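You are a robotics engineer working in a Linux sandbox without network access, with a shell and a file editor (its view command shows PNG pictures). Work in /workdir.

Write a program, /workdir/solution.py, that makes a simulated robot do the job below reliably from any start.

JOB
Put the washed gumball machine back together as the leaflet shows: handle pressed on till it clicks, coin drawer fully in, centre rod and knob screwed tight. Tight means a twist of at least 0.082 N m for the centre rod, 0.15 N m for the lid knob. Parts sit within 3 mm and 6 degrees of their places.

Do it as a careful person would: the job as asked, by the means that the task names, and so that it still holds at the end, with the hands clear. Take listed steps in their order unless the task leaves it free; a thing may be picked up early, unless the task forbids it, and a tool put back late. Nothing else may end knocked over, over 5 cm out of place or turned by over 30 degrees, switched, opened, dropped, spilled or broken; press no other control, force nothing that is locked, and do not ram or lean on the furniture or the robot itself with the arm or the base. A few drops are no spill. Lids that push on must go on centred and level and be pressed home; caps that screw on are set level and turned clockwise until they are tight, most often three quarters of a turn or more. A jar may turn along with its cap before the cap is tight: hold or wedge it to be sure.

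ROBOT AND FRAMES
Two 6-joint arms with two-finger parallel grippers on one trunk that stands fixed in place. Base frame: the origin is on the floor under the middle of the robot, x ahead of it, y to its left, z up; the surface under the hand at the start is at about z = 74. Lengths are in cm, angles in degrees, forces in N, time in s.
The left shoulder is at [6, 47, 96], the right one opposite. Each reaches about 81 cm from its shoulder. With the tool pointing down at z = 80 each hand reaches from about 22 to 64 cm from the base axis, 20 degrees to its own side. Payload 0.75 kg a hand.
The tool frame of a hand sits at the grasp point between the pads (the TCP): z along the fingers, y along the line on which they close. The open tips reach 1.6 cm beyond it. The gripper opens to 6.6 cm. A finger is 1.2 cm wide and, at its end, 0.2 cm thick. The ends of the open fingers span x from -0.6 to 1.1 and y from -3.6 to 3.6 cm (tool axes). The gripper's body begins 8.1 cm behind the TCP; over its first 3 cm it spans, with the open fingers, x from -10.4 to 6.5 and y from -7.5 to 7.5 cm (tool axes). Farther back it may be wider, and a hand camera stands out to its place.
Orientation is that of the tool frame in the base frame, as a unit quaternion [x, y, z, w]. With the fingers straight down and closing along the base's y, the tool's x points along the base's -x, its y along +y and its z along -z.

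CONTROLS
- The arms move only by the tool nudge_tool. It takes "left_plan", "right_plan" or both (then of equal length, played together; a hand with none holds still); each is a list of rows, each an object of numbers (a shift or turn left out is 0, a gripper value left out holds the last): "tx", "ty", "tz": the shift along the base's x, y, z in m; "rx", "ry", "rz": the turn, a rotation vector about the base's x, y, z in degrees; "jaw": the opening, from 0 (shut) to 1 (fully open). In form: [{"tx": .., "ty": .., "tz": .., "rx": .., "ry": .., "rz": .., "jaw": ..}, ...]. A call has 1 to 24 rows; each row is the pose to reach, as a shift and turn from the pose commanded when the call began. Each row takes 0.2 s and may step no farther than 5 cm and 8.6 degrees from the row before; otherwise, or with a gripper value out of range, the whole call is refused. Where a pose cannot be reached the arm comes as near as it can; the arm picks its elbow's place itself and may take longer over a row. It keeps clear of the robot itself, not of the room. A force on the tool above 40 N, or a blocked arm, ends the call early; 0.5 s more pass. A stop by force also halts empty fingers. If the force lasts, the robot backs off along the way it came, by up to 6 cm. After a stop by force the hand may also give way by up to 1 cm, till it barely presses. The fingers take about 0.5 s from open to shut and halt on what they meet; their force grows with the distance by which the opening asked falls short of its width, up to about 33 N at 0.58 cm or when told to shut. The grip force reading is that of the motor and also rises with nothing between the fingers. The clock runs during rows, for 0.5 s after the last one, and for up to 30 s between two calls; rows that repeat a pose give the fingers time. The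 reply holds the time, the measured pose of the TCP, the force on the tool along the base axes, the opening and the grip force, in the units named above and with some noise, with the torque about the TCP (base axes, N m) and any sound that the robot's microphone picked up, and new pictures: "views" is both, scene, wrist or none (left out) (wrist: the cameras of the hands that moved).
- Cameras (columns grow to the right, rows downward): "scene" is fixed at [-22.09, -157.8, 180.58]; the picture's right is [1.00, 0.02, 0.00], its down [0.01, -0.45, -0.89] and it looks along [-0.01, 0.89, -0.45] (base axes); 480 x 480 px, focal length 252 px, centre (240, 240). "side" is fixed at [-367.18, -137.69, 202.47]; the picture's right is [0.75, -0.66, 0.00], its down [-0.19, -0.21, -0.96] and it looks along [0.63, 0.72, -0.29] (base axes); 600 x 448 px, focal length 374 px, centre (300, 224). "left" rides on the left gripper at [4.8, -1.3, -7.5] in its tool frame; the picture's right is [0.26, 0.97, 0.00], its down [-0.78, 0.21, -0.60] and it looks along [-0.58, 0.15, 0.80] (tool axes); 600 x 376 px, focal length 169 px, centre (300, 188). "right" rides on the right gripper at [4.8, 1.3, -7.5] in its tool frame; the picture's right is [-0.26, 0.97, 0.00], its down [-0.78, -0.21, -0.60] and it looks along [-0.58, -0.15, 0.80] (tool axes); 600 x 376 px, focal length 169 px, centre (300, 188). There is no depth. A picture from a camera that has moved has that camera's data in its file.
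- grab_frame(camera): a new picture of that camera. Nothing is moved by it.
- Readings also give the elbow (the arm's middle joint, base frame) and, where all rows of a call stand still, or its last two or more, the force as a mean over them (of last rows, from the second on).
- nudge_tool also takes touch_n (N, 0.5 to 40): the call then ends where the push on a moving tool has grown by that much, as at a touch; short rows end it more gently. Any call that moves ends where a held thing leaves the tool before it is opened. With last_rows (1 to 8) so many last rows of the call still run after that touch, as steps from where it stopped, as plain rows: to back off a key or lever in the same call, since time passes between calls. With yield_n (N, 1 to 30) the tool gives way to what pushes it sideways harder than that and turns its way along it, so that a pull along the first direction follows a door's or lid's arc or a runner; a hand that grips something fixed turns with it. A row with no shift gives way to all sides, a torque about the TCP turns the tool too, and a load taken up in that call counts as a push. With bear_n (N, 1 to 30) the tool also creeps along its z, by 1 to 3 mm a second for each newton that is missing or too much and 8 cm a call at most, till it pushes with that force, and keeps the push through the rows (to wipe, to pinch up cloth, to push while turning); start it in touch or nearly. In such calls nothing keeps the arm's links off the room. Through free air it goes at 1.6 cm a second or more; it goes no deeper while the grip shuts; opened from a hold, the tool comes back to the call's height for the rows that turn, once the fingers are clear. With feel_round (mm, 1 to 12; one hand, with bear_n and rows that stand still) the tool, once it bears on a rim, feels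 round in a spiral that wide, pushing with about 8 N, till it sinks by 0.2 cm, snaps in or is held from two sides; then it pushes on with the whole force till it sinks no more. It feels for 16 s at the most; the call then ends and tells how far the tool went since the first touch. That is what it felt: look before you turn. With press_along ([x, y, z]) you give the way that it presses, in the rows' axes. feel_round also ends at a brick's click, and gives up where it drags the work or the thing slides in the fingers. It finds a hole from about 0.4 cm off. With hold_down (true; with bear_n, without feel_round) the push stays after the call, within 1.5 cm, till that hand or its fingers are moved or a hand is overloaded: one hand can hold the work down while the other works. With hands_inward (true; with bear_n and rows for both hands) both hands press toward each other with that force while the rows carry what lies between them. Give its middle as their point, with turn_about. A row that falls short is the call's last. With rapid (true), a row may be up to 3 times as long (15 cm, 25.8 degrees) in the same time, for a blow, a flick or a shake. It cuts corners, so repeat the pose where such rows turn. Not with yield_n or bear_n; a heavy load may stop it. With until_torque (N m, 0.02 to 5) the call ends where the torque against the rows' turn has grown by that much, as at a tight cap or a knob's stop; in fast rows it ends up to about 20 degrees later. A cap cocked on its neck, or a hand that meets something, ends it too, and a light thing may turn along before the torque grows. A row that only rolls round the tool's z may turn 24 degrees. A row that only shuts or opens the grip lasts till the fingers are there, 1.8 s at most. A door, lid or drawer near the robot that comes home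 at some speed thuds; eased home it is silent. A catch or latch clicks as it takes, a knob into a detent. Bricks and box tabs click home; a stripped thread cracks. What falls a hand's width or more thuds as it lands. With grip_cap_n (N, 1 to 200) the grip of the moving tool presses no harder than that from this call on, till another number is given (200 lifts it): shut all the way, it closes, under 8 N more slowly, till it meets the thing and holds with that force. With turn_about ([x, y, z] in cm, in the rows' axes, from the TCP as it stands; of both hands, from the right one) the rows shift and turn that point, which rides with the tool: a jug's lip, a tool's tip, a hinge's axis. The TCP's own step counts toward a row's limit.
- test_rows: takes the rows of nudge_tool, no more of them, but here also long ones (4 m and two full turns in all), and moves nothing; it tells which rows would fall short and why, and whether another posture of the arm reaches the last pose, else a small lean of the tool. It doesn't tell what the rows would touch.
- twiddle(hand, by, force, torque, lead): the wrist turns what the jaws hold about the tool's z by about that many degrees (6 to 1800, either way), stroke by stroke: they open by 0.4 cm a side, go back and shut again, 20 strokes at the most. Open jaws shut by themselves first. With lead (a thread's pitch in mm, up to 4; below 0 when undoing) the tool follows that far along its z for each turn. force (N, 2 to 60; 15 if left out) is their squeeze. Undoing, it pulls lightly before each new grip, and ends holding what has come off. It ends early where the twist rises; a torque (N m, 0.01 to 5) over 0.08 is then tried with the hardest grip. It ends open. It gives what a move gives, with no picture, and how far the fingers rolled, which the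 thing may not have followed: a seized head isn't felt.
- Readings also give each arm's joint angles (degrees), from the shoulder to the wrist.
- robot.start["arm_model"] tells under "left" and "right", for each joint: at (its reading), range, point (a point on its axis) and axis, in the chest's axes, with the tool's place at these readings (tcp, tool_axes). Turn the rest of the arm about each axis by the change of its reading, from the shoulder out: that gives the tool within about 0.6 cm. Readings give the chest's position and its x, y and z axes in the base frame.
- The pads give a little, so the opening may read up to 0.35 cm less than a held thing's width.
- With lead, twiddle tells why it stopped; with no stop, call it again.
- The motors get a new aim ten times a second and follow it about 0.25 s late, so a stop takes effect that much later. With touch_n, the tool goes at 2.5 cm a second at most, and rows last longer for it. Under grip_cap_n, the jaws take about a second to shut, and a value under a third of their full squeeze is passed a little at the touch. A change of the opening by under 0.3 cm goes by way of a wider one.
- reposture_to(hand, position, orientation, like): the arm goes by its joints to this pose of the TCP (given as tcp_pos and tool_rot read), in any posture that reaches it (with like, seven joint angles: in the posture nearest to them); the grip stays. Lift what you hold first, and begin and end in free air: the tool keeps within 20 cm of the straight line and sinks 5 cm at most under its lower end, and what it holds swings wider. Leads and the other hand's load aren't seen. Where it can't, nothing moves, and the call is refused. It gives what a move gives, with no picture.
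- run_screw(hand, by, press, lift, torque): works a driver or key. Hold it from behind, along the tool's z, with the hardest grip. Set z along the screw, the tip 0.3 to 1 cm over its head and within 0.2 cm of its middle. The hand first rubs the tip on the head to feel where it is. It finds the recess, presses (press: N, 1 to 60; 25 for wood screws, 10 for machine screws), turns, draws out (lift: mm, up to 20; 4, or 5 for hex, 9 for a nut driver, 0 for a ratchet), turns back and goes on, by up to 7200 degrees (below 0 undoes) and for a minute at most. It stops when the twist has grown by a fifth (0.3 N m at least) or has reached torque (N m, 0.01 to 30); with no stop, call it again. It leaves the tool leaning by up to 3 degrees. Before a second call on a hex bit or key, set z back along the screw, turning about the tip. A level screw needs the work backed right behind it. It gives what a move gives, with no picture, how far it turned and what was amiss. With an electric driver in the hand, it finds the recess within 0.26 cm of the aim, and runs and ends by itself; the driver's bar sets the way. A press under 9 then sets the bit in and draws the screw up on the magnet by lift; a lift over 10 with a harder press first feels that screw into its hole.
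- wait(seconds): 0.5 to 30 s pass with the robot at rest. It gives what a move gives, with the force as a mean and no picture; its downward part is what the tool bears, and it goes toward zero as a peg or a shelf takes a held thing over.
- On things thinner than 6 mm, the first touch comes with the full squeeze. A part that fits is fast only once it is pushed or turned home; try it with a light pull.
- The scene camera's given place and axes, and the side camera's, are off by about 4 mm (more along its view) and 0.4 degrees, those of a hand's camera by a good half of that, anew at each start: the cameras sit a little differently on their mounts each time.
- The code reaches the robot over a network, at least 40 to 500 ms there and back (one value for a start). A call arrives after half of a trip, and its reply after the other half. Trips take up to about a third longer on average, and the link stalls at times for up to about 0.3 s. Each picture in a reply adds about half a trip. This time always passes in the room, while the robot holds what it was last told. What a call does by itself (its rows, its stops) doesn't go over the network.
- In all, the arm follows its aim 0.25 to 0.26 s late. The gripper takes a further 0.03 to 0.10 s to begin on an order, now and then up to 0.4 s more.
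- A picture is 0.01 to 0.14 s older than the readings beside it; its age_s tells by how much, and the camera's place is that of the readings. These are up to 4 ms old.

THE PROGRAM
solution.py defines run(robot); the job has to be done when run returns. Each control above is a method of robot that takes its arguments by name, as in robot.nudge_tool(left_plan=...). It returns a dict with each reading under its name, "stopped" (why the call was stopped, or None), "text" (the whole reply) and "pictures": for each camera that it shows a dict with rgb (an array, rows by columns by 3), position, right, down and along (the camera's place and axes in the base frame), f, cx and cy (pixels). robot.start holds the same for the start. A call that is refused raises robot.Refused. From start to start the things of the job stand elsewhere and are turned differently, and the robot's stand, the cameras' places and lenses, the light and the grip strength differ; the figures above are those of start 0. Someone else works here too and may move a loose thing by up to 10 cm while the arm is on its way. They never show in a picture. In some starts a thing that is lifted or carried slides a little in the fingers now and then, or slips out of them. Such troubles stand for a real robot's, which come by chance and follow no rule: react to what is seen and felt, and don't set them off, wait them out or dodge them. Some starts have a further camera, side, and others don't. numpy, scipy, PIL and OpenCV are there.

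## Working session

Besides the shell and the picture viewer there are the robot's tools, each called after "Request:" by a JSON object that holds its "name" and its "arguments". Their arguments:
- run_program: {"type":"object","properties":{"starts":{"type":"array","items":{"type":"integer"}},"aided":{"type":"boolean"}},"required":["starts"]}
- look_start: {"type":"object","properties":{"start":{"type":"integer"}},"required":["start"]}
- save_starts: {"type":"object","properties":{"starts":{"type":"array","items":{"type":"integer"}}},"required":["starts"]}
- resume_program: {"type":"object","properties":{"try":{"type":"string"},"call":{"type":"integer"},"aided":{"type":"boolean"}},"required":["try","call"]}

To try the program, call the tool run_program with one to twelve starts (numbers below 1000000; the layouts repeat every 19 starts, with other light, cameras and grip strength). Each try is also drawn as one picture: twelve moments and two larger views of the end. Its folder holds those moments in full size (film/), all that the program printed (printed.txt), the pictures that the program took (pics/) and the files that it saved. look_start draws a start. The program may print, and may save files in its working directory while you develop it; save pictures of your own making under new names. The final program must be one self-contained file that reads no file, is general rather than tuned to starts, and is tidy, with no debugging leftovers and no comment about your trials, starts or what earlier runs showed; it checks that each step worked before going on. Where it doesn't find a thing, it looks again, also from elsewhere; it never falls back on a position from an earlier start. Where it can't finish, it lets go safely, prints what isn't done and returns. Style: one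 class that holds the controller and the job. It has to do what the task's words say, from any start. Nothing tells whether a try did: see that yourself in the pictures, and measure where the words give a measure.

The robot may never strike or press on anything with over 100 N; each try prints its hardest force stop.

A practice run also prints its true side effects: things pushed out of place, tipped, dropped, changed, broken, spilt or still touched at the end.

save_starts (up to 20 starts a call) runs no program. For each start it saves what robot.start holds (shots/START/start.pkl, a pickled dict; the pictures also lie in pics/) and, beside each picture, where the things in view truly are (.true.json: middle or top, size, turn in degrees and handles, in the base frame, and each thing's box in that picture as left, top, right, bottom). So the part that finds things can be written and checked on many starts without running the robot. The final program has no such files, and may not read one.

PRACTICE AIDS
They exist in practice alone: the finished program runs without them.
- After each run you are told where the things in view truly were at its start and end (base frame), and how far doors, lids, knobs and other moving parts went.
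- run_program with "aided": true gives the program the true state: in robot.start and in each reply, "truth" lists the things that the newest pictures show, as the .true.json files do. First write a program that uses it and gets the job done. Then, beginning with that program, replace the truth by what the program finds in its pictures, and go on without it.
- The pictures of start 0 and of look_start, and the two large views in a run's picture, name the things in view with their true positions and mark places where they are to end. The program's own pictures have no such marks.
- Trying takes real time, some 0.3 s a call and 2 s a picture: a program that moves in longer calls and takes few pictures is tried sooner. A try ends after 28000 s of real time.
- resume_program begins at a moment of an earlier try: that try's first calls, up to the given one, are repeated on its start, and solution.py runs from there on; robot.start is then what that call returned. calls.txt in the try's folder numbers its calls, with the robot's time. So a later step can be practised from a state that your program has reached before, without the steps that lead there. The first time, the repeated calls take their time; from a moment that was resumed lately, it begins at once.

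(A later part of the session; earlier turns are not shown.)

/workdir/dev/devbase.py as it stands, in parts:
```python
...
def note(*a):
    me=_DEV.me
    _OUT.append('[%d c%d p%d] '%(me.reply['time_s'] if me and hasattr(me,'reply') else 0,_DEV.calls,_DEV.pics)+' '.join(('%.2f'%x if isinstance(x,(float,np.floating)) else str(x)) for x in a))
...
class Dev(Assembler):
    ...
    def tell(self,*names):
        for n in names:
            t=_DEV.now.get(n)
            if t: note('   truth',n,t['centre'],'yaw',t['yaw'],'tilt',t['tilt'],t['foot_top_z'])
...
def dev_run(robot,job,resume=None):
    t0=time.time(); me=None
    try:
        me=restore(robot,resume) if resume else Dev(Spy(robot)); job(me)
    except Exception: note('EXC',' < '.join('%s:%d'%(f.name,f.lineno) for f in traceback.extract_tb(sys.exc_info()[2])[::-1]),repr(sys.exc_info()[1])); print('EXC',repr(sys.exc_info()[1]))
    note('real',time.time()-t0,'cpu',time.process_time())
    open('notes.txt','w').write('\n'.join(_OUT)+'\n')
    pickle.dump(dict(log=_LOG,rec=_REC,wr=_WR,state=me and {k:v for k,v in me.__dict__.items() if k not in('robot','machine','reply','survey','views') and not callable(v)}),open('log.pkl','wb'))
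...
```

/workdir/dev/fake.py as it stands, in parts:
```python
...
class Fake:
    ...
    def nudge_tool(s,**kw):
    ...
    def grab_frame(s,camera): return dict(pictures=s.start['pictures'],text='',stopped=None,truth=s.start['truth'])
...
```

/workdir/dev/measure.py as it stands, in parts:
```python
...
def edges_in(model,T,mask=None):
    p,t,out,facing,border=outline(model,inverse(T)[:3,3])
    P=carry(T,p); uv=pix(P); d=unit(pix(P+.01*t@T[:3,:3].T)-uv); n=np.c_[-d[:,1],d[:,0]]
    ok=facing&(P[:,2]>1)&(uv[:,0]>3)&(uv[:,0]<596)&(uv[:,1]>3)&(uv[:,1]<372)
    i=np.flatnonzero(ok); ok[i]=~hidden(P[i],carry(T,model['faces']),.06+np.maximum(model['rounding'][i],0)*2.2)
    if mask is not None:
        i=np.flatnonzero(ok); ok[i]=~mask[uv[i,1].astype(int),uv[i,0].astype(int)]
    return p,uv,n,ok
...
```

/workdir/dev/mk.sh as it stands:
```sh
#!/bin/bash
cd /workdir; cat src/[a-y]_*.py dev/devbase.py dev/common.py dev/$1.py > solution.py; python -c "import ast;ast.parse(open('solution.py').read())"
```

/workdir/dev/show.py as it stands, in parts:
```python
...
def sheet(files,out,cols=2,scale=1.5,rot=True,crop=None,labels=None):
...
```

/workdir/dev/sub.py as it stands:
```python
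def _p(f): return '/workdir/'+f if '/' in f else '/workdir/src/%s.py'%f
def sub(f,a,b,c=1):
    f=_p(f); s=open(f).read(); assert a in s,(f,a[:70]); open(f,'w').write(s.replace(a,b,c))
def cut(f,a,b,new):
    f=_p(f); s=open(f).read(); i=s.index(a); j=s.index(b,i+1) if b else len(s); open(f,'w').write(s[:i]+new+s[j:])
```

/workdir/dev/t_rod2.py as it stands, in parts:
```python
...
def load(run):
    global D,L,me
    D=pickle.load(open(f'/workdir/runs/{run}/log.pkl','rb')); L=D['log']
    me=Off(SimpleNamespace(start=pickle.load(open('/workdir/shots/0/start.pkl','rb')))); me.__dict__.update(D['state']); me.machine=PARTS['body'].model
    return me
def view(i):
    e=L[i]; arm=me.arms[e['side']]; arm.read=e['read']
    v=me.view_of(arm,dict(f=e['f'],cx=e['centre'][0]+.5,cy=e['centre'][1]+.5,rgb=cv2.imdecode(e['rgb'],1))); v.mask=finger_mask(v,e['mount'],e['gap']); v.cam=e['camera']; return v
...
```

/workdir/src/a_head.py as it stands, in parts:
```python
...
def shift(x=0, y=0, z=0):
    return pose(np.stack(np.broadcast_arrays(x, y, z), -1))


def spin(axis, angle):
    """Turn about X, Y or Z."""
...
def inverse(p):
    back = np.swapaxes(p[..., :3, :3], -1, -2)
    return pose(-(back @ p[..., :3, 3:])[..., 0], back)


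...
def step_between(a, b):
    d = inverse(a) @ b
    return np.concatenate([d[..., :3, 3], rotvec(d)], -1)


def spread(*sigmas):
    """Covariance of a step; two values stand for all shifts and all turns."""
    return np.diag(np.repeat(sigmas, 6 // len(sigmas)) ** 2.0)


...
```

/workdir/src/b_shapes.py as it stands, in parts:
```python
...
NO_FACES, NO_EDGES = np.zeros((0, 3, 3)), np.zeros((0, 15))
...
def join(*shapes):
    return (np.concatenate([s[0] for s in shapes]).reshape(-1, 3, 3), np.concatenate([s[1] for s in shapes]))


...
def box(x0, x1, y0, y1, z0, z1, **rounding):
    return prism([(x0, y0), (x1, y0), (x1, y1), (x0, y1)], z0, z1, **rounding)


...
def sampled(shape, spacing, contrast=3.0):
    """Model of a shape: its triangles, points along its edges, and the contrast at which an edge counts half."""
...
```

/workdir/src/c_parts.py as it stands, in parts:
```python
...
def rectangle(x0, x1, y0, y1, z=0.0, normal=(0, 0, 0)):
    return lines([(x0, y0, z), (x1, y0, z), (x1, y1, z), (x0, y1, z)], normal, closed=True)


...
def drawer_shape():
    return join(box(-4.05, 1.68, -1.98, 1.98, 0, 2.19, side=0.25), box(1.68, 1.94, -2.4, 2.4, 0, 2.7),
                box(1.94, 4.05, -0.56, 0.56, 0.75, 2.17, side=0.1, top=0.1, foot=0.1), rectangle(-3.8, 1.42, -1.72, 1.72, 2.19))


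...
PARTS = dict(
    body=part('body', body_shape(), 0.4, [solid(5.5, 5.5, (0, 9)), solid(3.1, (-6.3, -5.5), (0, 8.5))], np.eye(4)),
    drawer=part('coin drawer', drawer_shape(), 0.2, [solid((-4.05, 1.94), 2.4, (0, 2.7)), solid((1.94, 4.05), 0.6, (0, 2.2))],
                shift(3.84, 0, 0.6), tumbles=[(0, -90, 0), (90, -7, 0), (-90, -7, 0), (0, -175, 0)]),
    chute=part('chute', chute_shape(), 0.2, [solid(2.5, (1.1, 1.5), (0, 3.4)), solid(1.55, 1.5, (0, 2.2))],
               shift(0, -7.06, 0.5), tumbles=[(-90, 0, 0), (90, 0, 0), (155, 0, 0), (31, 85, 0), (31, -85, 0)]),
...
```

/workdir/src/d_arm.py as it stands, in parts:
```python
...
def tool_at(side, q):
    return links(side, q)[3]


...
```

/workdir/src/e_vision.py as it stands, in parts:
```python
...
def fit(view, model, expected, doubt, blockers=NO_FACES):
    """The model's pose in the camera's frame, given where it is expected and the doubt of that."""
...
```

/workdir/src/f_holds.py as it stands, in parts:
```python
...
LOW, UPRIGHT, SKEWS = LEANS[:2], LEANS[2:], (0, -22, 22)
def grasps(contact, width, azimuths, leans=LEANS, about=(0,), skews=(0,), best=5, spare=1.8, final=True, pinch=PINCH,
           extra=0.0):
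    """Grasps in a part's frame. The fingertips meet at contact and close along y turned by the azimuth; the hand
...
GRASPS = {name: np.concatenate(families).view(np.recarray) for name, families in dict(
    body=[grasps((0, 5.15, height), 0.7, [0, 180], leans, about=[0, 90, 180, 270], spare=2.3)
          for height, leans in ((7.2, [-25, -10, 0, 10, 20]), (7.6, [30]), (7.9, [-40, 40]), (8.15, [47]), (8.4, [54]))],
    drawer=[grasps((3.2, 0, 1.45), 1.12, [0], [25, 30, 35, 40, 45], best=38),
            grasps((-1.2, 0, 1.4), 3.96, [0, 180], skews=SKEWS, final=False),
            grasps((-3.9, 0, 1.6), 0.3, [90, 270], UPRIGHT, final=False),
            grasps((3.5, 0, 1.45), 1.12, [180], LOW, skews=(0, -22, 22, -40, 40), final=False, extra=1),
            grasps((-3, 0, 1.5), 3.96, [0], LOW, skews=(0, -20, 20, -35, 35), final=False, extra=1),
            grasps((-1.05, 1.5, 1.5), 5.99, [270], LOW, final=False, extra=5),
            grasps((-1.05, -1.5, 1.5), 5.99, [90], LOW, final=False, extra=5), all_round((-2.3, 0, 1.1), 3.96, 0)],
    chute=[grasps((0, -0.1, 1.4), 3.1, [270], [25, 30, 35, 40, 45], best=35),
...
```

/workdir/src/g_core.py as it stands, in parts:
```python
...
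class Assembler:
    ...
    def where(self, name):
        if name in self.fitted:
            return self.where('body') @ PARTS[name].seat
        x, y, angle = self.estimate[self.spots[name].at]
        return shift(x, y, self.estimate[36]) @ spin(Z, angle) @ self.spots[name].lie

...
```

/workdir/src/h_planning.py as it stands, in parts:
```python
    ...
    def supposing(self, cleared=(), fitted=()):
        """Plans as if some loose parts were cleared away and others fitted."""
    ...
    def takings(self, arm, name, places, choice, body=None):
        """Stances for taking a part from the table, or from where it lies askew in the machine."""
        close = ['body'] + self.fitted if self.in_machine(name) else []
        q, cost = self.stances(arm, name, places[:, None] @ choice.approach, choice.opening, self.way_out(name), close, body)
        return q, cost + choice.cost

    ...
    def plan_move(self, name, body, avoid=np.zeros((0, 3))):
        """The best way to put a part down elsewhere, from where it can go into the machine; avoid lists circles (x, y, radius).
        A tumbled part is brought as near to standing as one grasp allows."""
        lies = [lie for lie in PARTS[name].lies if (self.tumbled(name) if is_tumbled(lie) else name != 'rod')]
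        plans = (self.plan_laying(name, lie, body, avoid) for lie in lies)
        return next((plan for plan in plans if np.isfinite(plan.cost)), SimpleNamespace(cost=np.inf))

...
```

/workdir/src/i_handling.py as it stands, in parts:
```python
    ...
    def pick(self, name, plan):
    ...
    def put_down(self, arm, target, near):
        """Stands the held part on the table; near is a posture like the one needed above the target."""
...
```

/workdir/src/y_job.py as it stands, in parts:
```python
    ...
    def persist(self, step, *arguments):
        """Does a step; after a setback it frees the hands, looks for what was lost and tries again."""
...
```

```bash
cd /workdir; export OMP_NUM_THREADS=1; for f in runs/*_start{11,30,49,68,87}/notes.txt; do echo $f; grep -E "take drawer" -A8 $f | grep -E "take drawer|gap |TROUB" | head -4| cut -c1-120; done 2>/dev/null | tail -40; python - <<'E'
exec(open('/workdir/dev/t_rod2.py').read().split("if __name__")[0])
me=load('044_start106')
g=me.arms['right'].grasp
ims=[]
for i in (35,36):
    e=L[i]; im=cv2.imdecode(e['rgb'],1).copy(); im=cv2.resize(im,None,fx=1.5,fy=1.5)
    f=[f for f in e['fits'] if f['name']=='drawer'][-1]
    for u,v in f['uv']: cv2.circle(im,(int(u*1.5),int(v*1.5)),1,(0,255,0),-1)
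    ims.append(im); print(e['gap'],e['read'])
sheet(ims,'/tmp/a.png',2,1,False)
for w in D['wr']:
    if 108<=w['call']<=123:
        T=tool_at(w['side'],w['read'])
        print(w['call'],w['side'][0],w['ok'],'read',w['read'].round(1),'goal',w['rows'][-1].round(1),'tcp',T[:3,3].round(1),'F',w['F'],len(w['rows']))
E
grep -E "c1[12][0-9] " runs/044_start106/notes.txt | grep -v "fit " | cut -c1-200
```

```text
runs/029_start11/notes.txt
runs/027_start30/notes.txt
runs/031_start49/notes.txt
[293 c109 p35]   take drawer right lean -50.00 cost 20.48
runs/036_start68/notes.txt
[282 c109 p35]   take drawer right lean -50.00 cost 20.17
[321 c129 p40]   take drawer left lean 25.00 cost 2.09
[341 c138 p42]     gap 1.10 of 1.12
runs/037_start68/notes.txt
[274 c105 p34]   take drawer right lean -50.00 cost 20.24
[308 c123 p39]   take drawer left lean 30.00 cost 1.31
[331 c134 p41]     gap 1.09 of 1.12
runs/*_start87/notes.txt
3.47 [ 43.83  53.58  71.15 -64.98  22.18  86.  ]
3.47 [ 42.66  58.56  64.12 -60.69  22.35  81.13]
109 r True read [ 43.8  53.6  71.1 -65.   22.2  86. ] goal [ 43.7  51.8  70.6 -65.4  22.   86.5] tcp [58.1 -6.4 78.8] F [-8.5, -9.4, -0.3] 26
111 r True read [ 42.7  58.6  64.1 -60.7  22.3  81.1] goal [ 42.7  56.6  63.8 -60.4  22.2  80.6] tcp [60.1 -6.1 77.3] F [6.0, 5.8, -4.5] 7
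113 r True read [ 42.1  62.4  58.4 -55.6  22.8  75.2] goal [ 42.1  60.5  58.  -55.8  22.5  75.3] tcp [61.2 -5.7 76. ] F [-2.0, -0.5, -1.3] 5
114 r True read [ 41.9  62.4  57.9 -54.6  22.4  74.2] goal [ 42.   60.4  58.  -55.8  22.4  75.2] tcp [61.4 -5.5 76.4] F [3.7, 3.5, -3.7] 4
115 r True read [ 42.   62.4  58.3 -54.1  22.5  73.5] goal [ 42.   60.4  58.  -55.1  22.5  74.5] tcp [61.2 -5.7 76. ] F [-8.1, -7.7, 0.4] 4
116 r True read [ 42.1  62.4  58.1 -54.5  22.3  74. ] goal [ 42.   60.4  58.  -54.7  22.4  74.2] tcp [61.3 -5.4 76.3] F [10.9, 12.4, -6.8] 4
117 r True read [ 42.1  62.4  58.4 -54.5  22.5  74.2] goal [ 42.   60.4  58.1 -55.1  22.4  74.5] tcp [61.1 -5.6 76. ] F [1.3, 1.6, -3.5] 4
118 r True read [ 42.1  62.3  58.4 -54.5  22.6  74.1] goal [ 42.   60.4  58.1 -55.2  22.4  74.6] tcp [61.2 -5.6 76.1] F [-1.9, -1.2, -4.2] 4
119 r True read [ 42.1  62.3  58.3 -54.   22.8  73.5] goal [ 42.   60.4  58.1 -55.2  22.4  74.6] tcp [61.2 -5.6 76.1] F [-0.2, -0.6, -3.7] 3
120 r True read [ 42.1  62.3  58.3 -54.   22.8  73.5] goal [ 42.   60.4  58.1 -55.2  22.4  74.6] tcp [61.2 -5.6 76.2] F [-0.4, -0.5, -3.6] 3
121 r True read [ 42.1  62.2  58.3 -54.   22.8  73.5] goal [ 42.   60.3  58.  -54.4  22.7  73.8] tcp [61.2 -5.6 76.2] F [0.0, -0.2, -2.6] 4
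122 r True read [ 42.1  62.2  58.3 -54.6  22.8  74.1] goal [ 42.   60.3  58.  -54.4  22.7  73.8] tcp [61.2 -5.6 76.3] F [3.5, 3.7, -2.9] 3
123 r True read [ 43.   55.2  68.1 -62.   21.7  82.4] goal [ 43.1  53.6  68.  -62.4  21.9  82.9] tcp [59.2 -6.2 78.7] F [-1.1, -2.1, -0.4] 8
[315 c120 p37]   gaps [0.02, 5.47]
[315 c120 p37] TROUBLE the coin drawer was missed lose < lose < take < take < pick
[321 c123 p37] FIND drawer
[326 c125 p38]      examine [67. -6.] worth 0.60 ev 30.04 lie [0] 149.70
[326 c125 p38]   identify drawer True lie [0] [66.51 -5.55] 149.70 views [37] cpu 5.70
```

View /tmp/a.png

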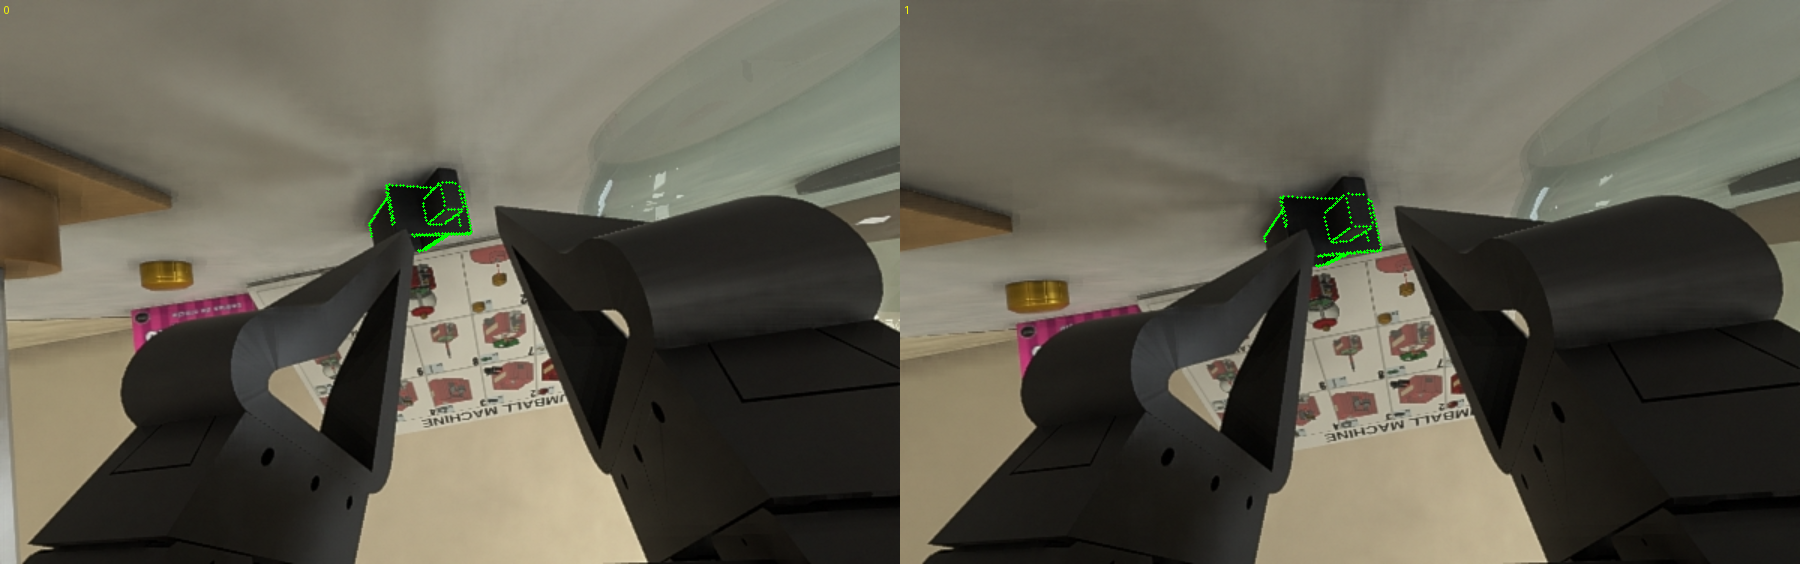

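```bash
cd /workdir; export OMP_NUM_THREADS=1; python - <<'E'
exec(open('/workdir/dev/t_rod2.py').read().split("if __name")[0])
me=load('044_start106')
ims=[]
for i in (36,38,39,40,41):
    e=L[i]; im=cv2.imdecode(e['rgb'],1).copy()
    v=view(i); 
    if i==36: seen=[f for f in e['fits'] if f['name']=='drawer'][-1]['seen']; print(e['camera']@seen)
    else: seen=fit(v,PARTS['drawer'].model,inverse(e['camera'])@me.where('drawer'),spread(.3,2)).seen
    uv=edges_in(v,PARTS['drawer'].model,seen,NO_FACES).uv
    c=uv.mean(0).astype(int); r=55
    im=np.pad(im,((r,r),(r,r),(0,0)))[c[1]:c[1]+2*r,c[0]:c[0]+2*r]; im=(255*(im/255.)**.5).astype('u1'); im=cv2.resize(im,None,fx=3.4,fy=3.4,interpolation=cv2.INTER_CUBIC)
    ims.append(im.copy())
    for u,w in (uv-c+r+.5)*3.4: cv2.circle(im,(int(u),int(w)),1,(0,255,0),-1)
    ims.append(im)
sheet(ims[::2]+ims[1::2],'/tmp/a.png',5,1,False)
print(me.arms['right'].grasp.skew)
E
```

```text
[[-0.92 -0.38  0.   64.93]
 [ 0.38 -0.92 -0.   -6.08]
 [ 0.    0.    1.   73.81]
 [ 0.    0.    0.    1.  ]]
0.0
```

View /tmp/a.png

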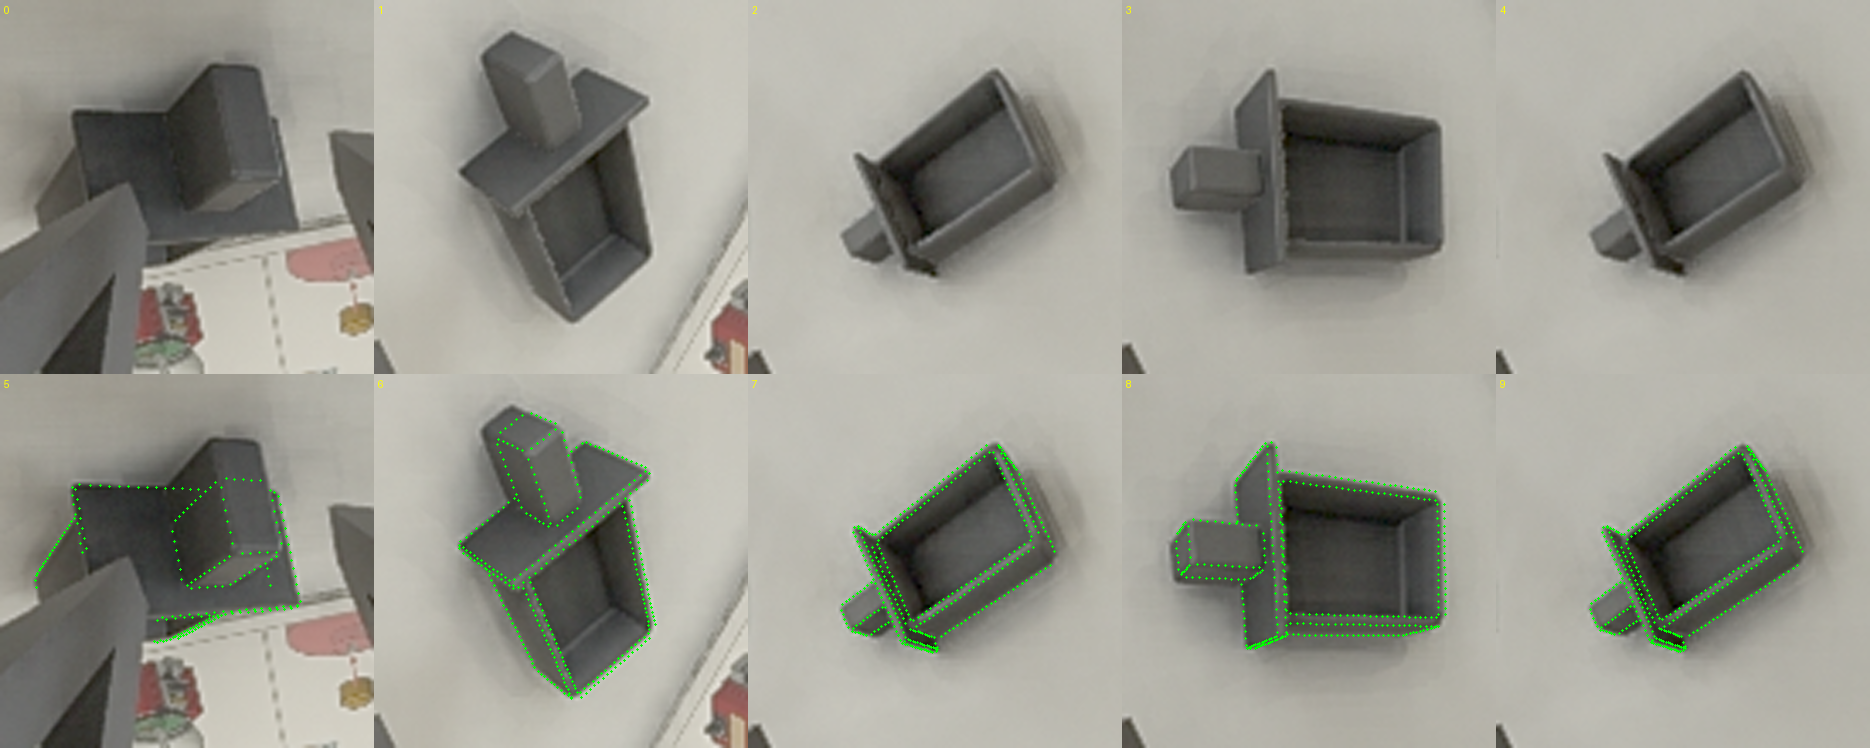

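```bash
cd /workdir; export OMP_NUM_THREADS=1; sed -n 88,152p src/d_arm.py; python - <<'E'
exec(open('/workdir/dev/t_rod2.py').read().split("if __name")[0])
me=load('044_start106')
V=[]
for i in (35,36,38,39,40,41,49,50,51,52):
    e=L[i]; v=view(i); 
    if i<37: seen=[f for f in e['fits'] if f['name']=='drawer'][-1]['seen']
    else: seen=fit(v,PARTS['drawer'].model,inverse(e['camera'])@me.where('drawer'),spread(.3,2)).seen
    V.append((v,seen))
def shape(z0=.75,xi=1.42,z1=2.17,x1=4.05):
    return join(box(-4.05, 1.68, -1.98, 1.98, 0, 2.19, side=0.25), box(1.68, 1.94, -2.4, 2.4, 0, 2.7),
                box(1.94, x1, -0.56, 0.56, z0, z1, side=0.1, top=0.1, foot=0.1), rectangle(-3.8, xi, -1.72, 1.72, 2.19))
for kw in [dict(z0=z) for z in (.75,.4,.3,.2,.1,0)]+[dict(z0=.1,xi=x) for x in (1.5,1.6,1.67)]:
    m=sampled(shape(**kw),.2,3.); F=[fit(v,m,s,spread(.1,.5)) for v,s in V]
    print(kw,round(sum(f.evidence for f in F),1),np.array([f.worth for f in F]))
E
```

```text
def true_angles(side, errors, q):
    """Joint angles corrected for the offsets of their readings and for their sag."""
    return q + errors[..., :6] + errors[..., 6:12] * gravity_loads(side, q)


def read_angles(side, state):
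    """The joint readings, refined with the more finely given places of tool and elbow."""
    given = np.delete(state[side + '_joint angles'], 2).astype(float)
    tool = pose(state[side + '_tcp_pos'], Rotation.from_quat(state[side + '_tool_rot']).as_matrix())
    q = given + np.r_[np.zeros((1, 6)), np.eye(6)] * 0.01
    _, fore, _, tools = links(side, q)
    misfit = np.c_[step_between(tool, tools) / np.repeat([0.01, 0.05], 3),
                   (fore[:, :3, 3] - state[side + '_elbow']) / 0.03, (q - given) / 0.04]
    return given - 0.01 * np.linalg.lstsq((misfit[1:] - misfit[0]).T, misfit[0], rcond=None)[0]


def hand_balls(side, gap):
    """Balls (x, y, z, radius) that cover the hand; the first six are the fingers' ends."""
    finger = [(0.37, 0.2, 1.1, 0.45), (0.3, 0.4, 0, 0.75), (0.15, 0.8, -1.8, 1.25), (0, 1.3, -4, 1.9), (0.6, 1.6, -6.2, 2.4)]
    balls = [(x, s * (gap / 2 + y), z, r) for x, y, z, r in finger for s in (1, -1)]
    balls += [(0, y, -9.9, 2.2) for y in (-5.8, -3, 0, 3, 5.8)] + [(4.7, 1.3 * SIDES[side], -8.8, 1.9)]
    balls += [(x, y, -12, 2.9) for x in (-4, -7.8) for y in (-1.7, 1.7)]
    return np.array(balls + [(0, 0, -13.5, 4), (0, 0, -19, 4.2)])


def arm_balls(side, q, hand):
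    """Middles and radii of the balls that cover hand and arm."""
    upper, fore, _, tool = links(side, q)
    middles = [carry(tool, hand[:, :3]), carry(fore, np.outer([0, 7, 14, 20, 25], Z)), carry(upper, np.outer([10, 20], Z))]
    return np.concatenate(middles, -2), np.r_[hand[:, 3], 5.5, 4.5, 4, 4, 4, 5.5, 5.5]


def distance_to(block, points):
    d = np.abs(points - block.middle) - block.half + (block.radius, block.radius, 0)
    flat = norm(np.maximum(d[..., :2], 0)) + np.minimum(d[..., :2].max(-1), 0) - block.radius
    return np.hypot(np.maximum(flat, 0), np.maximum(d[..., 2], 0)) + np.minimum(np.maximum(flat, d[..., 2]), 0)


def balls_of(blocks, size=1.2):
    """Balls that cover some blocks."""
    balls = []
    for b in blocks:
        r = min(b.half.min() + 0.15, size)
        room = np.maximum(b.half - r + 0.1, 0)
        points = np.transpose(grid(*[np.linspace(-v, v, int(np.ceil(v / 1.6)) + 1) for v in room]))
        if b.radius:
            points[:, :2] *= np.minimum(1, room[0] / np.maximum(norm(points[:, :2]), 1e-6))[:, None]
        outermost = (np.abs(points) > room - 0.01)[:, room > 0.5].any(1) | (norm(points[:, :2]) > room[0] - 0.01)
        balls.append(np.c_[points[outermost] + b.middle, np.full(outermost.sum(), r)])
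    return np.concatenate(balls)


def balls_at(name, place):
    """Balls that cover a part at this pose."""
    balls = balls_of(PARTS[name].solids)
    return np.c_[carry(place, balls[:, :3]), balls[:, 3]]


def balls_are_fine(balls):
    return np.r_[balls[:, 3] < 1.3, np.zeros(7, bool)]


TOP_HEAVY = ('body', 'globe', 'rod', 'ring', 'wheel', 'baffle', 'lid')
{'z0': 0.75} 360.6 [0.62 0.58 0.64 0.68 0.57 0.67 0.65 0.68 0.6  0.68]
{'z0': 0.4} 369.9 [0.63 0.6  0.64 0.68 0.58 0.68 0.64 0.69 0.62 0.69]
{'z0': 0.3} 375.8 [0.63 0.59 0.64 0.69 0.59 0.69 0.64 0.69 0.63 0.69]
{'z0': 0.2} 383.5 [0.62 0.59 0.66 0.7  0.59 0.69 0.66 0.69 0.64 0.69]
{'z0': 0.1} 394.6 [0.64 0.59 0.68 0.69 0.6  0.69 0.69 0.7  0.64 0.7 ]
{'z0': 0} 410.4 [0.69 0.66 0.69 0.7  0.61 0.69 0.7  0.7  0.65 0.69]
{'z0': 0.1, 'xi': 1.5} 391.7 [0.64 0.59 0.68 0.7  0.59 0.69 0.69 0.7  0.63 0.7 ]
{'z0': 0.1, 'xi': 1.6} 391.4 [0.64 0.59 0.68 0.71 0.59 0.7  0.69 0.7  0.64 0.7 ]
{'z0': 0.1, 'xi': 1.67} 391.3 [0.64 0.59 0.68 0.71 0.59 0.7  0.68 0.71 0.63 0.71]
```

```bash
cd /workdir; export OMP_NUM_THREADS=1; grep -n "^PINCH" src/*.py; python - <<'E'
exec(open('/workdir/dev/sub.py').read())
sub('c_parts',"box(1.94, 4.05, -0.56, 0.56, 0.75, 2.17,","box(1.94, 4.05, -0.56, 0.56, 0, 2.17,")
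sub('f_holds',"""            grasps((3.5, 0, 1.45), 1.12, [180], LOW, skews=(0, -22, 22, -40, 40), final=False, extra=1),
""","""            grasps((3.3, 0, 1.45), 1.12, [180], LOW, skews=(0, -22, 22, -36, 36), spare=1.2, final=False, extra=1),
            *[grasps((1.78, 1.4 * s, 2.8), 0.35, [180 + 90 * s], LOW, skews=SKEWS, spare=1.2, final=False, extra=2) for s in (1, -1)],
""")
sub('f_holds',"""            grasps((-1.05, 1.5, 1.5), 5.99, [270], LOW, final=False, extra=5),
            grasps((-1.05, -1.5, 1.5), 5.99, [90], LOW, final=False, extra=5), all_round""","""            *[grasps((-1.05, 1.5 * s, 1.5), 5.99, [180 + 90 * s], LOW, final=False, extra=5) for s in (1, -1)],
            all_round""")
E
cat dev/t_reach.py; cat dev/xd.py | head -30
```

```text
src/d_arm.py:13:PINCH = np.array([0.35, 0, 1.0])  # where the fingertips hold a thing, in the tool's frame
__name__='x'; exec(open('/workdir/dev/plantest.py').read())
me=make(11); me.backdrop=shift(200); me.unknown=[]; arm=me.arms['right']
S=[make(n) for n in range(19)]
for name in (sys.argv[1:] or GRASPS):
    far=sorted(min(norm((m.where(name)[:3,3]-shoulder(s))[:2]) for s in SIDES) for m in S)
    line=[]
    with me.supposing([k for k in me.spots]):
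        for d in (60,63,66,68,70,72,74,76):
            a=np.arange(0,360,10); places=shift(6+d*np.cos(.6),-47+d*np.sin(.6),74+.9*(name=='rod'))@spin(Z,a)
            c=(me.stances(arm,name,places[:,None]@GRASPS[name].approach,GRASPS[name].opening,3*Z)[1]+GRASPS[name].cost).min(1)
            line.append('%d:%3.0f%%'%(d,100*np.isfinite(c).mean()))
    print('%-7s'%name,' '.join(line),'farthest',np.round(far[-5:]))
SEQ=[[('handle',[1]),('knob',[1]),('plate',[1,2]),('chute',[1]),('rod',[])],
     [('handle',[1,4]),('knob',[1,2]),('drawer',[1,4]),('rod',[])],
     [('handle',[3]),('chute',[4]),('handle',[2]),('chute',[2,3]),('rod',[])]]
def job(me):
    me.random=np.random.default_rng(int(me.robot.start['right_tcp_pos'][0]*100)); me.persist(me.survey); me.persist(me.map_table)
    for arm in reversed(me.arms.values()): me.persist(me.calibrate,arm)
    for name,seq in SEQ[int(round(me.robot.start['left_tcp_pos'][0]*100))%3]:
        note('TEST',name,seq)
        try:
            if name=='rod':
                me.persist(me.bring_body,['wheel']); me.under_way='rod'
                arm=me.fetch('rod').arm; me.slide(arm,shift(*me.random.normal(0,1,2),me.random.uniform(0,6))@me.tool(arm))
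            else:
                for k,i in enumerate(seq):
                    me.make_room(name)
                    plan=me.plan_laying(name,PARTS[name].lies[i],me.where('body'),np.zeros((0,3)))
                    for _ in range(2):
                        if not np.isfinite(plan.cost):
                            me.move(name,me.plan_laying(name,me.spots[name].lie,me.where('body'),np.array([[70,0,30.]]))); plan=me.plan_laying(name,PARTS[name].lies[i],me.where('body'),np.zeros((0,3)))
                    if k<len(seq)-1 or not np.isfinite(plan.cost): me.move(name,plan); continue
                    arm=plan.arm; me.pick(name,plan); me.travel(arm,posture_near(arm.side,shift(z=3)@plan.target@inverse(arm.hold),plan.there))
                    me.slide(arm,shift(z=1.5)@plan.target@inverse(arm.hold))
            arm.held=None; me.grip(arm,arm.gap+2); arm.held=name; me.lose_hold(arm)
        except RuntimeError as e: note('setup',e)
        me.robot.wait(seconds=1)
        first=[True]
        def step():
            if name=='rod': me.install('rod',[])
        try:
            for arm in me.arms.values(): me.free_hand(arm)
```

```bash
cd /workdir; export OMP_NUM_THREADS=1; sed -i 's/grasps((3.3, 0, 1.45), 1.12, \[180\]/grasps((3.5, 0, 1.45), 1.12, [180]/' src/f_holds.py; python dev/t_reach.py 2>&1 | tail -14; cat > dev/xp.py <<'E'
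def job(me):
    me.random=np.random.default_rng(int(me.robot.start['right_tcp_pos'][0]*100)); me.persist(me.survey); me.persist(me.map_table)
    for arm in reversed(me.arms.values()): me.persist(me.calibrate,arm)
    name='drawer'; G=GRASPS[name]; c0=G.cost.copy()
    fams=[np.ones(len(G),bool)]+[(G.width==.35)&(G.skew==s) for s in (0,22,-22,22,-22)]+[(G.width==1.12)&(abs(G.skew)==s) for s in (36,36)]
    for k,f in enumerate(fams):
        note('TEST',k)
        def step():
            G.cost=c0+50*~f
            try: plan=me.plan_move(name,me.where('body'))
            finally: G.cost=c0
            note('  grasp',plan.grasp.width,plan.grasp.skew); me.pick(name,plan); note('  hold',step_between(inverse(plan.grasp.tool),plan.arm.hold)); me.tell(name); me.put_down(plan.arm,plan.target,plan.there); me.tell(name)
        me.persist(step)
def run(robot): dev_run(robot,job)
E
dev/mk.sh xp
```

```text
body    60:100% 63:100% 66:100% 68:100% 70:100% 72:100% 74:100% 76: 56% farthest [64. 67. 68. 69. 70.]
drawer  60:100% 63:100% 66:100% 68:100% 70:100% 72:100% 74:100% 76: 33% farthest [61. 65. 66. 69. 72.]
chute   60:100% 63:100% 66:100% 68:100% 70:100% 72:100% 74: 33% 76:  0% farthest [61. 62. 63. 71. 73.]
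plate   60:100% 63:100% 66:100% 68:100% 70: 94% 72: 56% 74: 22% 76:  0% farthest [48. 50. 52. 57. 61.]
handle  60:100% 63:100% 66:100% 68:100% 70:100% 72:100% 74:  0% 76:  0% farthest [54. 54. 56. 58. 64.]
wheel   60:100% 63:100% 66:100% 68:100% 70:100% 72:100% 74:  0% 76:  0% farthest [54. 55. 57. 57. 58.]
baffle  60:100% 63:100% 66:100% 68:100% 70:100% 72:100% 74:  0% 76:  0% farthest [59. 60. 63. 64. 68.]
lid     60:100% 63:100% 66:100% 68:100% 70:100% 72:100% 74:  0% 76:  0% farthest [42. 43. 45. 47. 49.]
rod     60:100% 63:100% 66:100% 68:100% 70:100% 72:100% 74:100% 76:100% farthest [61. 64. 65. 69. 74.]
ring    60:100% 63:100% 66:100% 68:100% 70:100% 72:100% 74:100% 76:  0% farthest [61. 63. 63. 63. 65.]
globe   60:100% 63:100% 66:100% 68:100% 70:100% 72:100% 74:100% 76:100% farthest [69. 70. 70. 71. 76.]
knob    60:100% 63:100% 66:100% 68:100% 70:100% 72:100% 74:  0% 76:  0% farthest [59. 62. 62. 62. 68.]
```

Request:
{"name": "run_program", "arguments": {"starts": [106,87], "aided": true}}

```text
start 106: the program ran to its end; ended at 200 s after 63 calls; force stops 0; side effects: none; picture: runs/045_start106/film.png
truly, at the start (base frame, cm): gumball machine body middle [43.6, -10.3, 78.5], turned -146.0 degrees; coin drawer middle [64.4, -5.8, 75.3], turned 158.0 degrees; gumball chute middle [31.4, 8.8, 75.7], turned 72.0 degrees; coin plate middle [36.2, -30.2, 74.8], turned -11.0 degrees; dispensing wheel middle [48.2, 22.3, 75.0], turned 91.0 degrees; baffle plate middle [51.6, -32.0, 74.7], turned -150.0 degrees; globe ring middle [67.8, 43.6, 74.8], turned 154.0 degrees; gumball globe middle [63.6, 10.2, 79.0], turned 24.0 degrees; globe lid middle [37.2, 39.4, 75.1], turned 166.0 degrees; turning handle middle [37.8, 3.9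, 75.2], turned -99.0 degrees; centre rod middle [58.0, -19.2, 81.9], turned -85.0 degrees; lid knob middle [70.0, -23.9, 74.9], turned -84.0 degrees; rod rest middle [58.0, -19.2, 75.5], turned -85.0 degrees
truly, at the end (base frame, cm): gumball machine body middle [43.6, -10.3, 78.5], turned -146.0 degrees; coin drawer middle [64.4, -5.8, 75.3], turned 158.0 degrees; gumball chute middle [31.4, 8.8, 75.7], turned 72.0 degrees; coin plate middle [36.2, -30.2, 74.8], turned -11.0 degrees; dispensing wheel middle [48.2, 22.3, 75.0], turned 91.0 degrees; baffle plate middle [51.6, -32.0, 74.7], turned -150.0 degrees; globe ring middle [67.8, 43.6, 74.8], turned 154.0 degrees; gumball globe middle [63.6, 10.2, 79.0], turned 24.0 degrees; globe lid middle [37.2, 39.4, 75.1], turned 166.0 degrees; turning handle middle [37.8, 3.9, 75.2], turned -99.0 degrees; rod rest middle [58.0, -19.2, 75.5], turned -85.0 degrees; leaflet middle [87.0, -3.1, 87.3], turned -80.0 degrees
EXC AttributeError("'types.SimpleNamespace' object has no attribute 'grasp'")

start 87: the program ran to its end; ended at 148 s after 48 calls; force stops 0; side effects: none; picture: runs/045_start87/film.png
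truly, at the start (base frame, cm): gumball machine body middle [43.6, -10.3, 78.5], turned -146.0 degrees; coin drawer middle [64.4, -5.8, 75.3], turned 158.0 degrees; gumball chute middle [31.4, 8.8, 75.7], turned 72.0 degrees; coin plate middle [36.2, -30.2, 74.8], turned -11.0 degrees; dispensing wheel middle [48.2, 22.3, 75.0], turned 91.0 degrees; baffle plate middle [51.6, -32.0, 74.7], turned -150.0 degrees; globe ring middle [67.8, 43.6, 74.8], turned 154.0 degrees; gumball globe middle [63.6, 10.2, 79.0], turned 24.0 degrees; globe lid middle [37.2, 39.4, 75.1], turned 166.0 degrees; turning handle middle [37.8, 3.9, 75.2], turned -99.0 degrees; centre rod middle [58.0, -19.2, 81.9], turned -85.0 degrees; lid knob middle [70.0, -23.9, 74.9], turned -84.0 degrees; rod rest middle [58.0, -19.2, 75.5], turned -85.0 degrees
truly, at the end (base frame, cm): gumball machine body middle [43.6, -10.3, 78.5], turned -146.0 degrees; coin drawer middle [64.4, -5.8, 75.3], turned 158.0 degrees; coin plate middle [36.2, -30.2, 74.8], turned -11.0 degrees; dispensing wheel middle [48.2, 22.3, 75.0], turned 91.0 degrees; baffle plate middle [51.6, -32.0, 74.7], turned -150.0 degrees; globe ring middle [67.8, 43.6, 74.8], turned 154.0 degrees; gumball globe middle [63.6, 10.2, 79.0], turned 24.0 degrees; globe lid middle [37.2, 39.4, 75.1], turned 166.0 degrees; centre rod middle [58.0, -19.2, 81.9], turned -85.0 degrees; lid knob middle [70.0, -23.9, 74.9], turned -84.0 degrees; rod rest middle [58.0, -19.2, 75.5], turned -85.0 degrees
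EXC AttributeError("'types.SimpleNamespace' object has no attribute 'grasp'")
```

```bash
cd /workdir; for s in 106 87; do grep -E "TEST|grasp|take|gap|hold|truth|TROUB|EXC" runs/045_start$s/notes.txt | cut -c1-120 | sed 's/^\[[0-9]* c[0-9]* p[0-9]*\] *//' | tr '\n' '|' | sed 's/|TEST/\nTEST/g; s/truth drawer//g'; echo; done
```

```text
truth globe [63.6, 10.2, 79.0] yaw 24.00 tilt 0 [74.0, 84.0]|truth rod [58.0, -19.2, 81.9] yaw -85.00 tilt 0 [74.9, 88.9]
TEST 0|EXC step:2667 < persist:2505 < job:2668 < dev_run:2644 AttributeError("'types.SimpleNamespace' object has |
TEST 0|EXC step:2667 < persist:2505 < job:2668 < dev_run:2644 AttributeError("'types.SimpleNamespace' object has |
```

```bash
cd /workdir; export OMP_NUM_THREADS=1; cat > dev/t_dr.py <<'E'
exec(open('/workdir/dev/t_rod2.py').read().split("if __name")[0])
me=load('044_start106'); G=GRASPS['drawer']; me.lost=set()
for p in (shift(64.9,-6.05,73.84)@spin(Z,158),me.where('drawer')):
  for cl in ([],['globe']):
    with me.supposing(cl):
      for arm in me.arms.values():
        q,c=(v[0] for v in me.takings(arm,'drawer',p[None],G))
        print(p[:2,3],cl,arm.side,[(float(G.width[k]),int(G.lean[k]),int(G.skew[k]),round(float(c[k]),1)) for k in np.argsort(c)[:5] if np.isfinite(c[k])])
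print(me.where('globe')[:2,3],me.backdrop[0,3])
E
python dev/t_dr.py
```

```text
[64.9  -6.05] [] right [(1.12, -50, 36, 13.1), (1.12, -58, 36, 14.7)]
[64.9  -6.05] [] left []
[64.9  -6.05] ['globe'] right [(1.12, -50, 36, 13.1), (1.12, -58, 36, 14.7)]
[64.9  -6.05] ['globe'] left []
[66.5  -5.57] [] right []
[66.5  -5.57] [] left []
[66.5  -5.57] ['globe'] right []
[66.5  -5.57] ['globe'] left []
[64.05 10.29] 79.52787465011379
```

```bash
cd /workdir; sed -n 114,123p runs/044_start106/calls.txt; grep -n "def grip" -A8 src/g_core.py; cat > solution.py <<'E'
import numpy as np, cv2
def run(robot):
    ims=[]
    def pic():
        im=robot.grab_frame(camera='right')['pictures']['right']['rgb'][90:220,220:390,::-1]
        ims.append(cv2.resize((255*(im/255.)**.5).astype('u1'),None,fx=2.6,fy=2.6,interpolation=cv2.INTER_CUBIC))
    pic()
    for g in (2.7,2.2,1.8,1.4,0):
        r=robot.nudge_tool(right_plan=[dict(jaw=g/6.6)],grip_cap_n=4); print(r['right_finger_gap'],r['right_grasp_force']); pic()
    cv2.imwrite('closing.png',np.vstack([np.hstack(ims[:3]),np.hstack(ims[3:])]))
E
```

```text
114 304.7 s nudge_tool
115 306.3 s nudge_tool
116 307.8 s nudge_tool
117 309.4 s nudge_tool
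118 310.9 s nudge_tool
119 314.3 s nudge_tool
120 315.6 s nudge_tool
121 317.2 s nudge_tool
122 318.8 s nudge_tool
123 321.1 s nudge_tool
185:    def grip(self, arm, gap, force=200):
186-        """Opens or shuts the fingers without moving the arm."""
187-        self.send(arm, np.tile(arm.aim, (3, 1)), gap, grip_cap_n=force)
188-
189-    # ------------------------------------------------------------ calibration
190-    # The unknowns are each arm's errors, the table's height and the spots (x, y, heading) where parts were seen.
191-
192-    def new_spot(self, name, place, doubt=(2, 2, 30), lie=None):
193-        """From now on the part counts as lying about at this pose; earlier sightings stay with its old spot."""
```

Request:
{"name": "resume_program", "arguments": {"try": "044_start106", "call": 118, "aided": true}}

```text
start 106: the program ran to its end; ended at 321 s after 11 calls; force stops 0; side effects: none; picture: runs/046_start106/film.png
truly, at the start (base frame, cm): gumball machine body middle [43.6, -10.3, 78.5], turned -146.0 degrees; coin drawer middle [64.4, -5.8, 75.3], turned 158.0 degrees; gumball chute middle [31.4, 8.8, 75.7], turned 72.0 degrees; coin plate middle [36.2, -30.2, 74.8], turned -11.0 degrees; dispensing wheel middle [48.2, 22.3, 75.0], turned 91.0 degrees; baffle plate middle [51.6, -32.0, 74.7], turned -150.0 degrees; globe ring middle [67.8, 43.6, 74.8], turned 154.0 degrees; gumball globe middle [63.6, 10.2, 79.0], turned 24.0 degrees; globe lid middle [37.2, 39.4, 75.1], turned 166.0 degrees; turning handle middle [37.8, 3.9, 75.2], turned -99.0 degrees; centre rod middle [58.0, -19.2, 81.9], turned -85.0 degrees; lid knob middle [70.0, -23.9, 74.9], turned -84.0 degrees; rod rest middle [58.0, -19.2, 75.5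], turned -85.0 degrees
truly, at the end (base frame, cm): gumball machine body middle [35.0, -10.2, 78.5], turned 70.0 degrees; coin drawer middle [66.3, -5.2, 75.3], turned 151.0 degrees; gumball chute middle [31.4, 8.8, 75.7], turned 72.0 degrees; coin plate middle [36.2, -30.2, 74.8], turned -11.0 degrees; dispensing wheel middle [48.2, 22.3, 75.0], turned 91.0 degrees; baffle plate middle [51.6, -32.0, 74.7], turned -150.0 degrees; globe ring middle [67.8, 43.6, 74.8], turned 154.0 degrees; gumball globe middle [57.7, 7.4, 79.0], turned 26.0 degrees; globe lid middle [37.2, 39.4, 75.1], turned 166.0 degrees; turning handle middle [28.4, 3.4, 75.2], turned 153.0 degrees; centre rod middle [58.0, -19.2, 81.9], turned -85.0 degrees; lid knob middle [70.0, -23.9, 74.9], turned -84.0 degrees; rod rest middle [58.0, -19.2, 75.5], turned -85.0 degrees; leaflet middle [87.0, -3.1, 87.3], turned -80.0 degrees; gumball refill box middle [92.0, -36.0, 79.0], turned -98.0 degrees; folded teal t-shirt middle [42.1, 64.0, 77.1], turned -89.0 degrees
2.79 0.1
2.2 0.1
1.71 0.2
1.79 0.0
0.04 0.0
```

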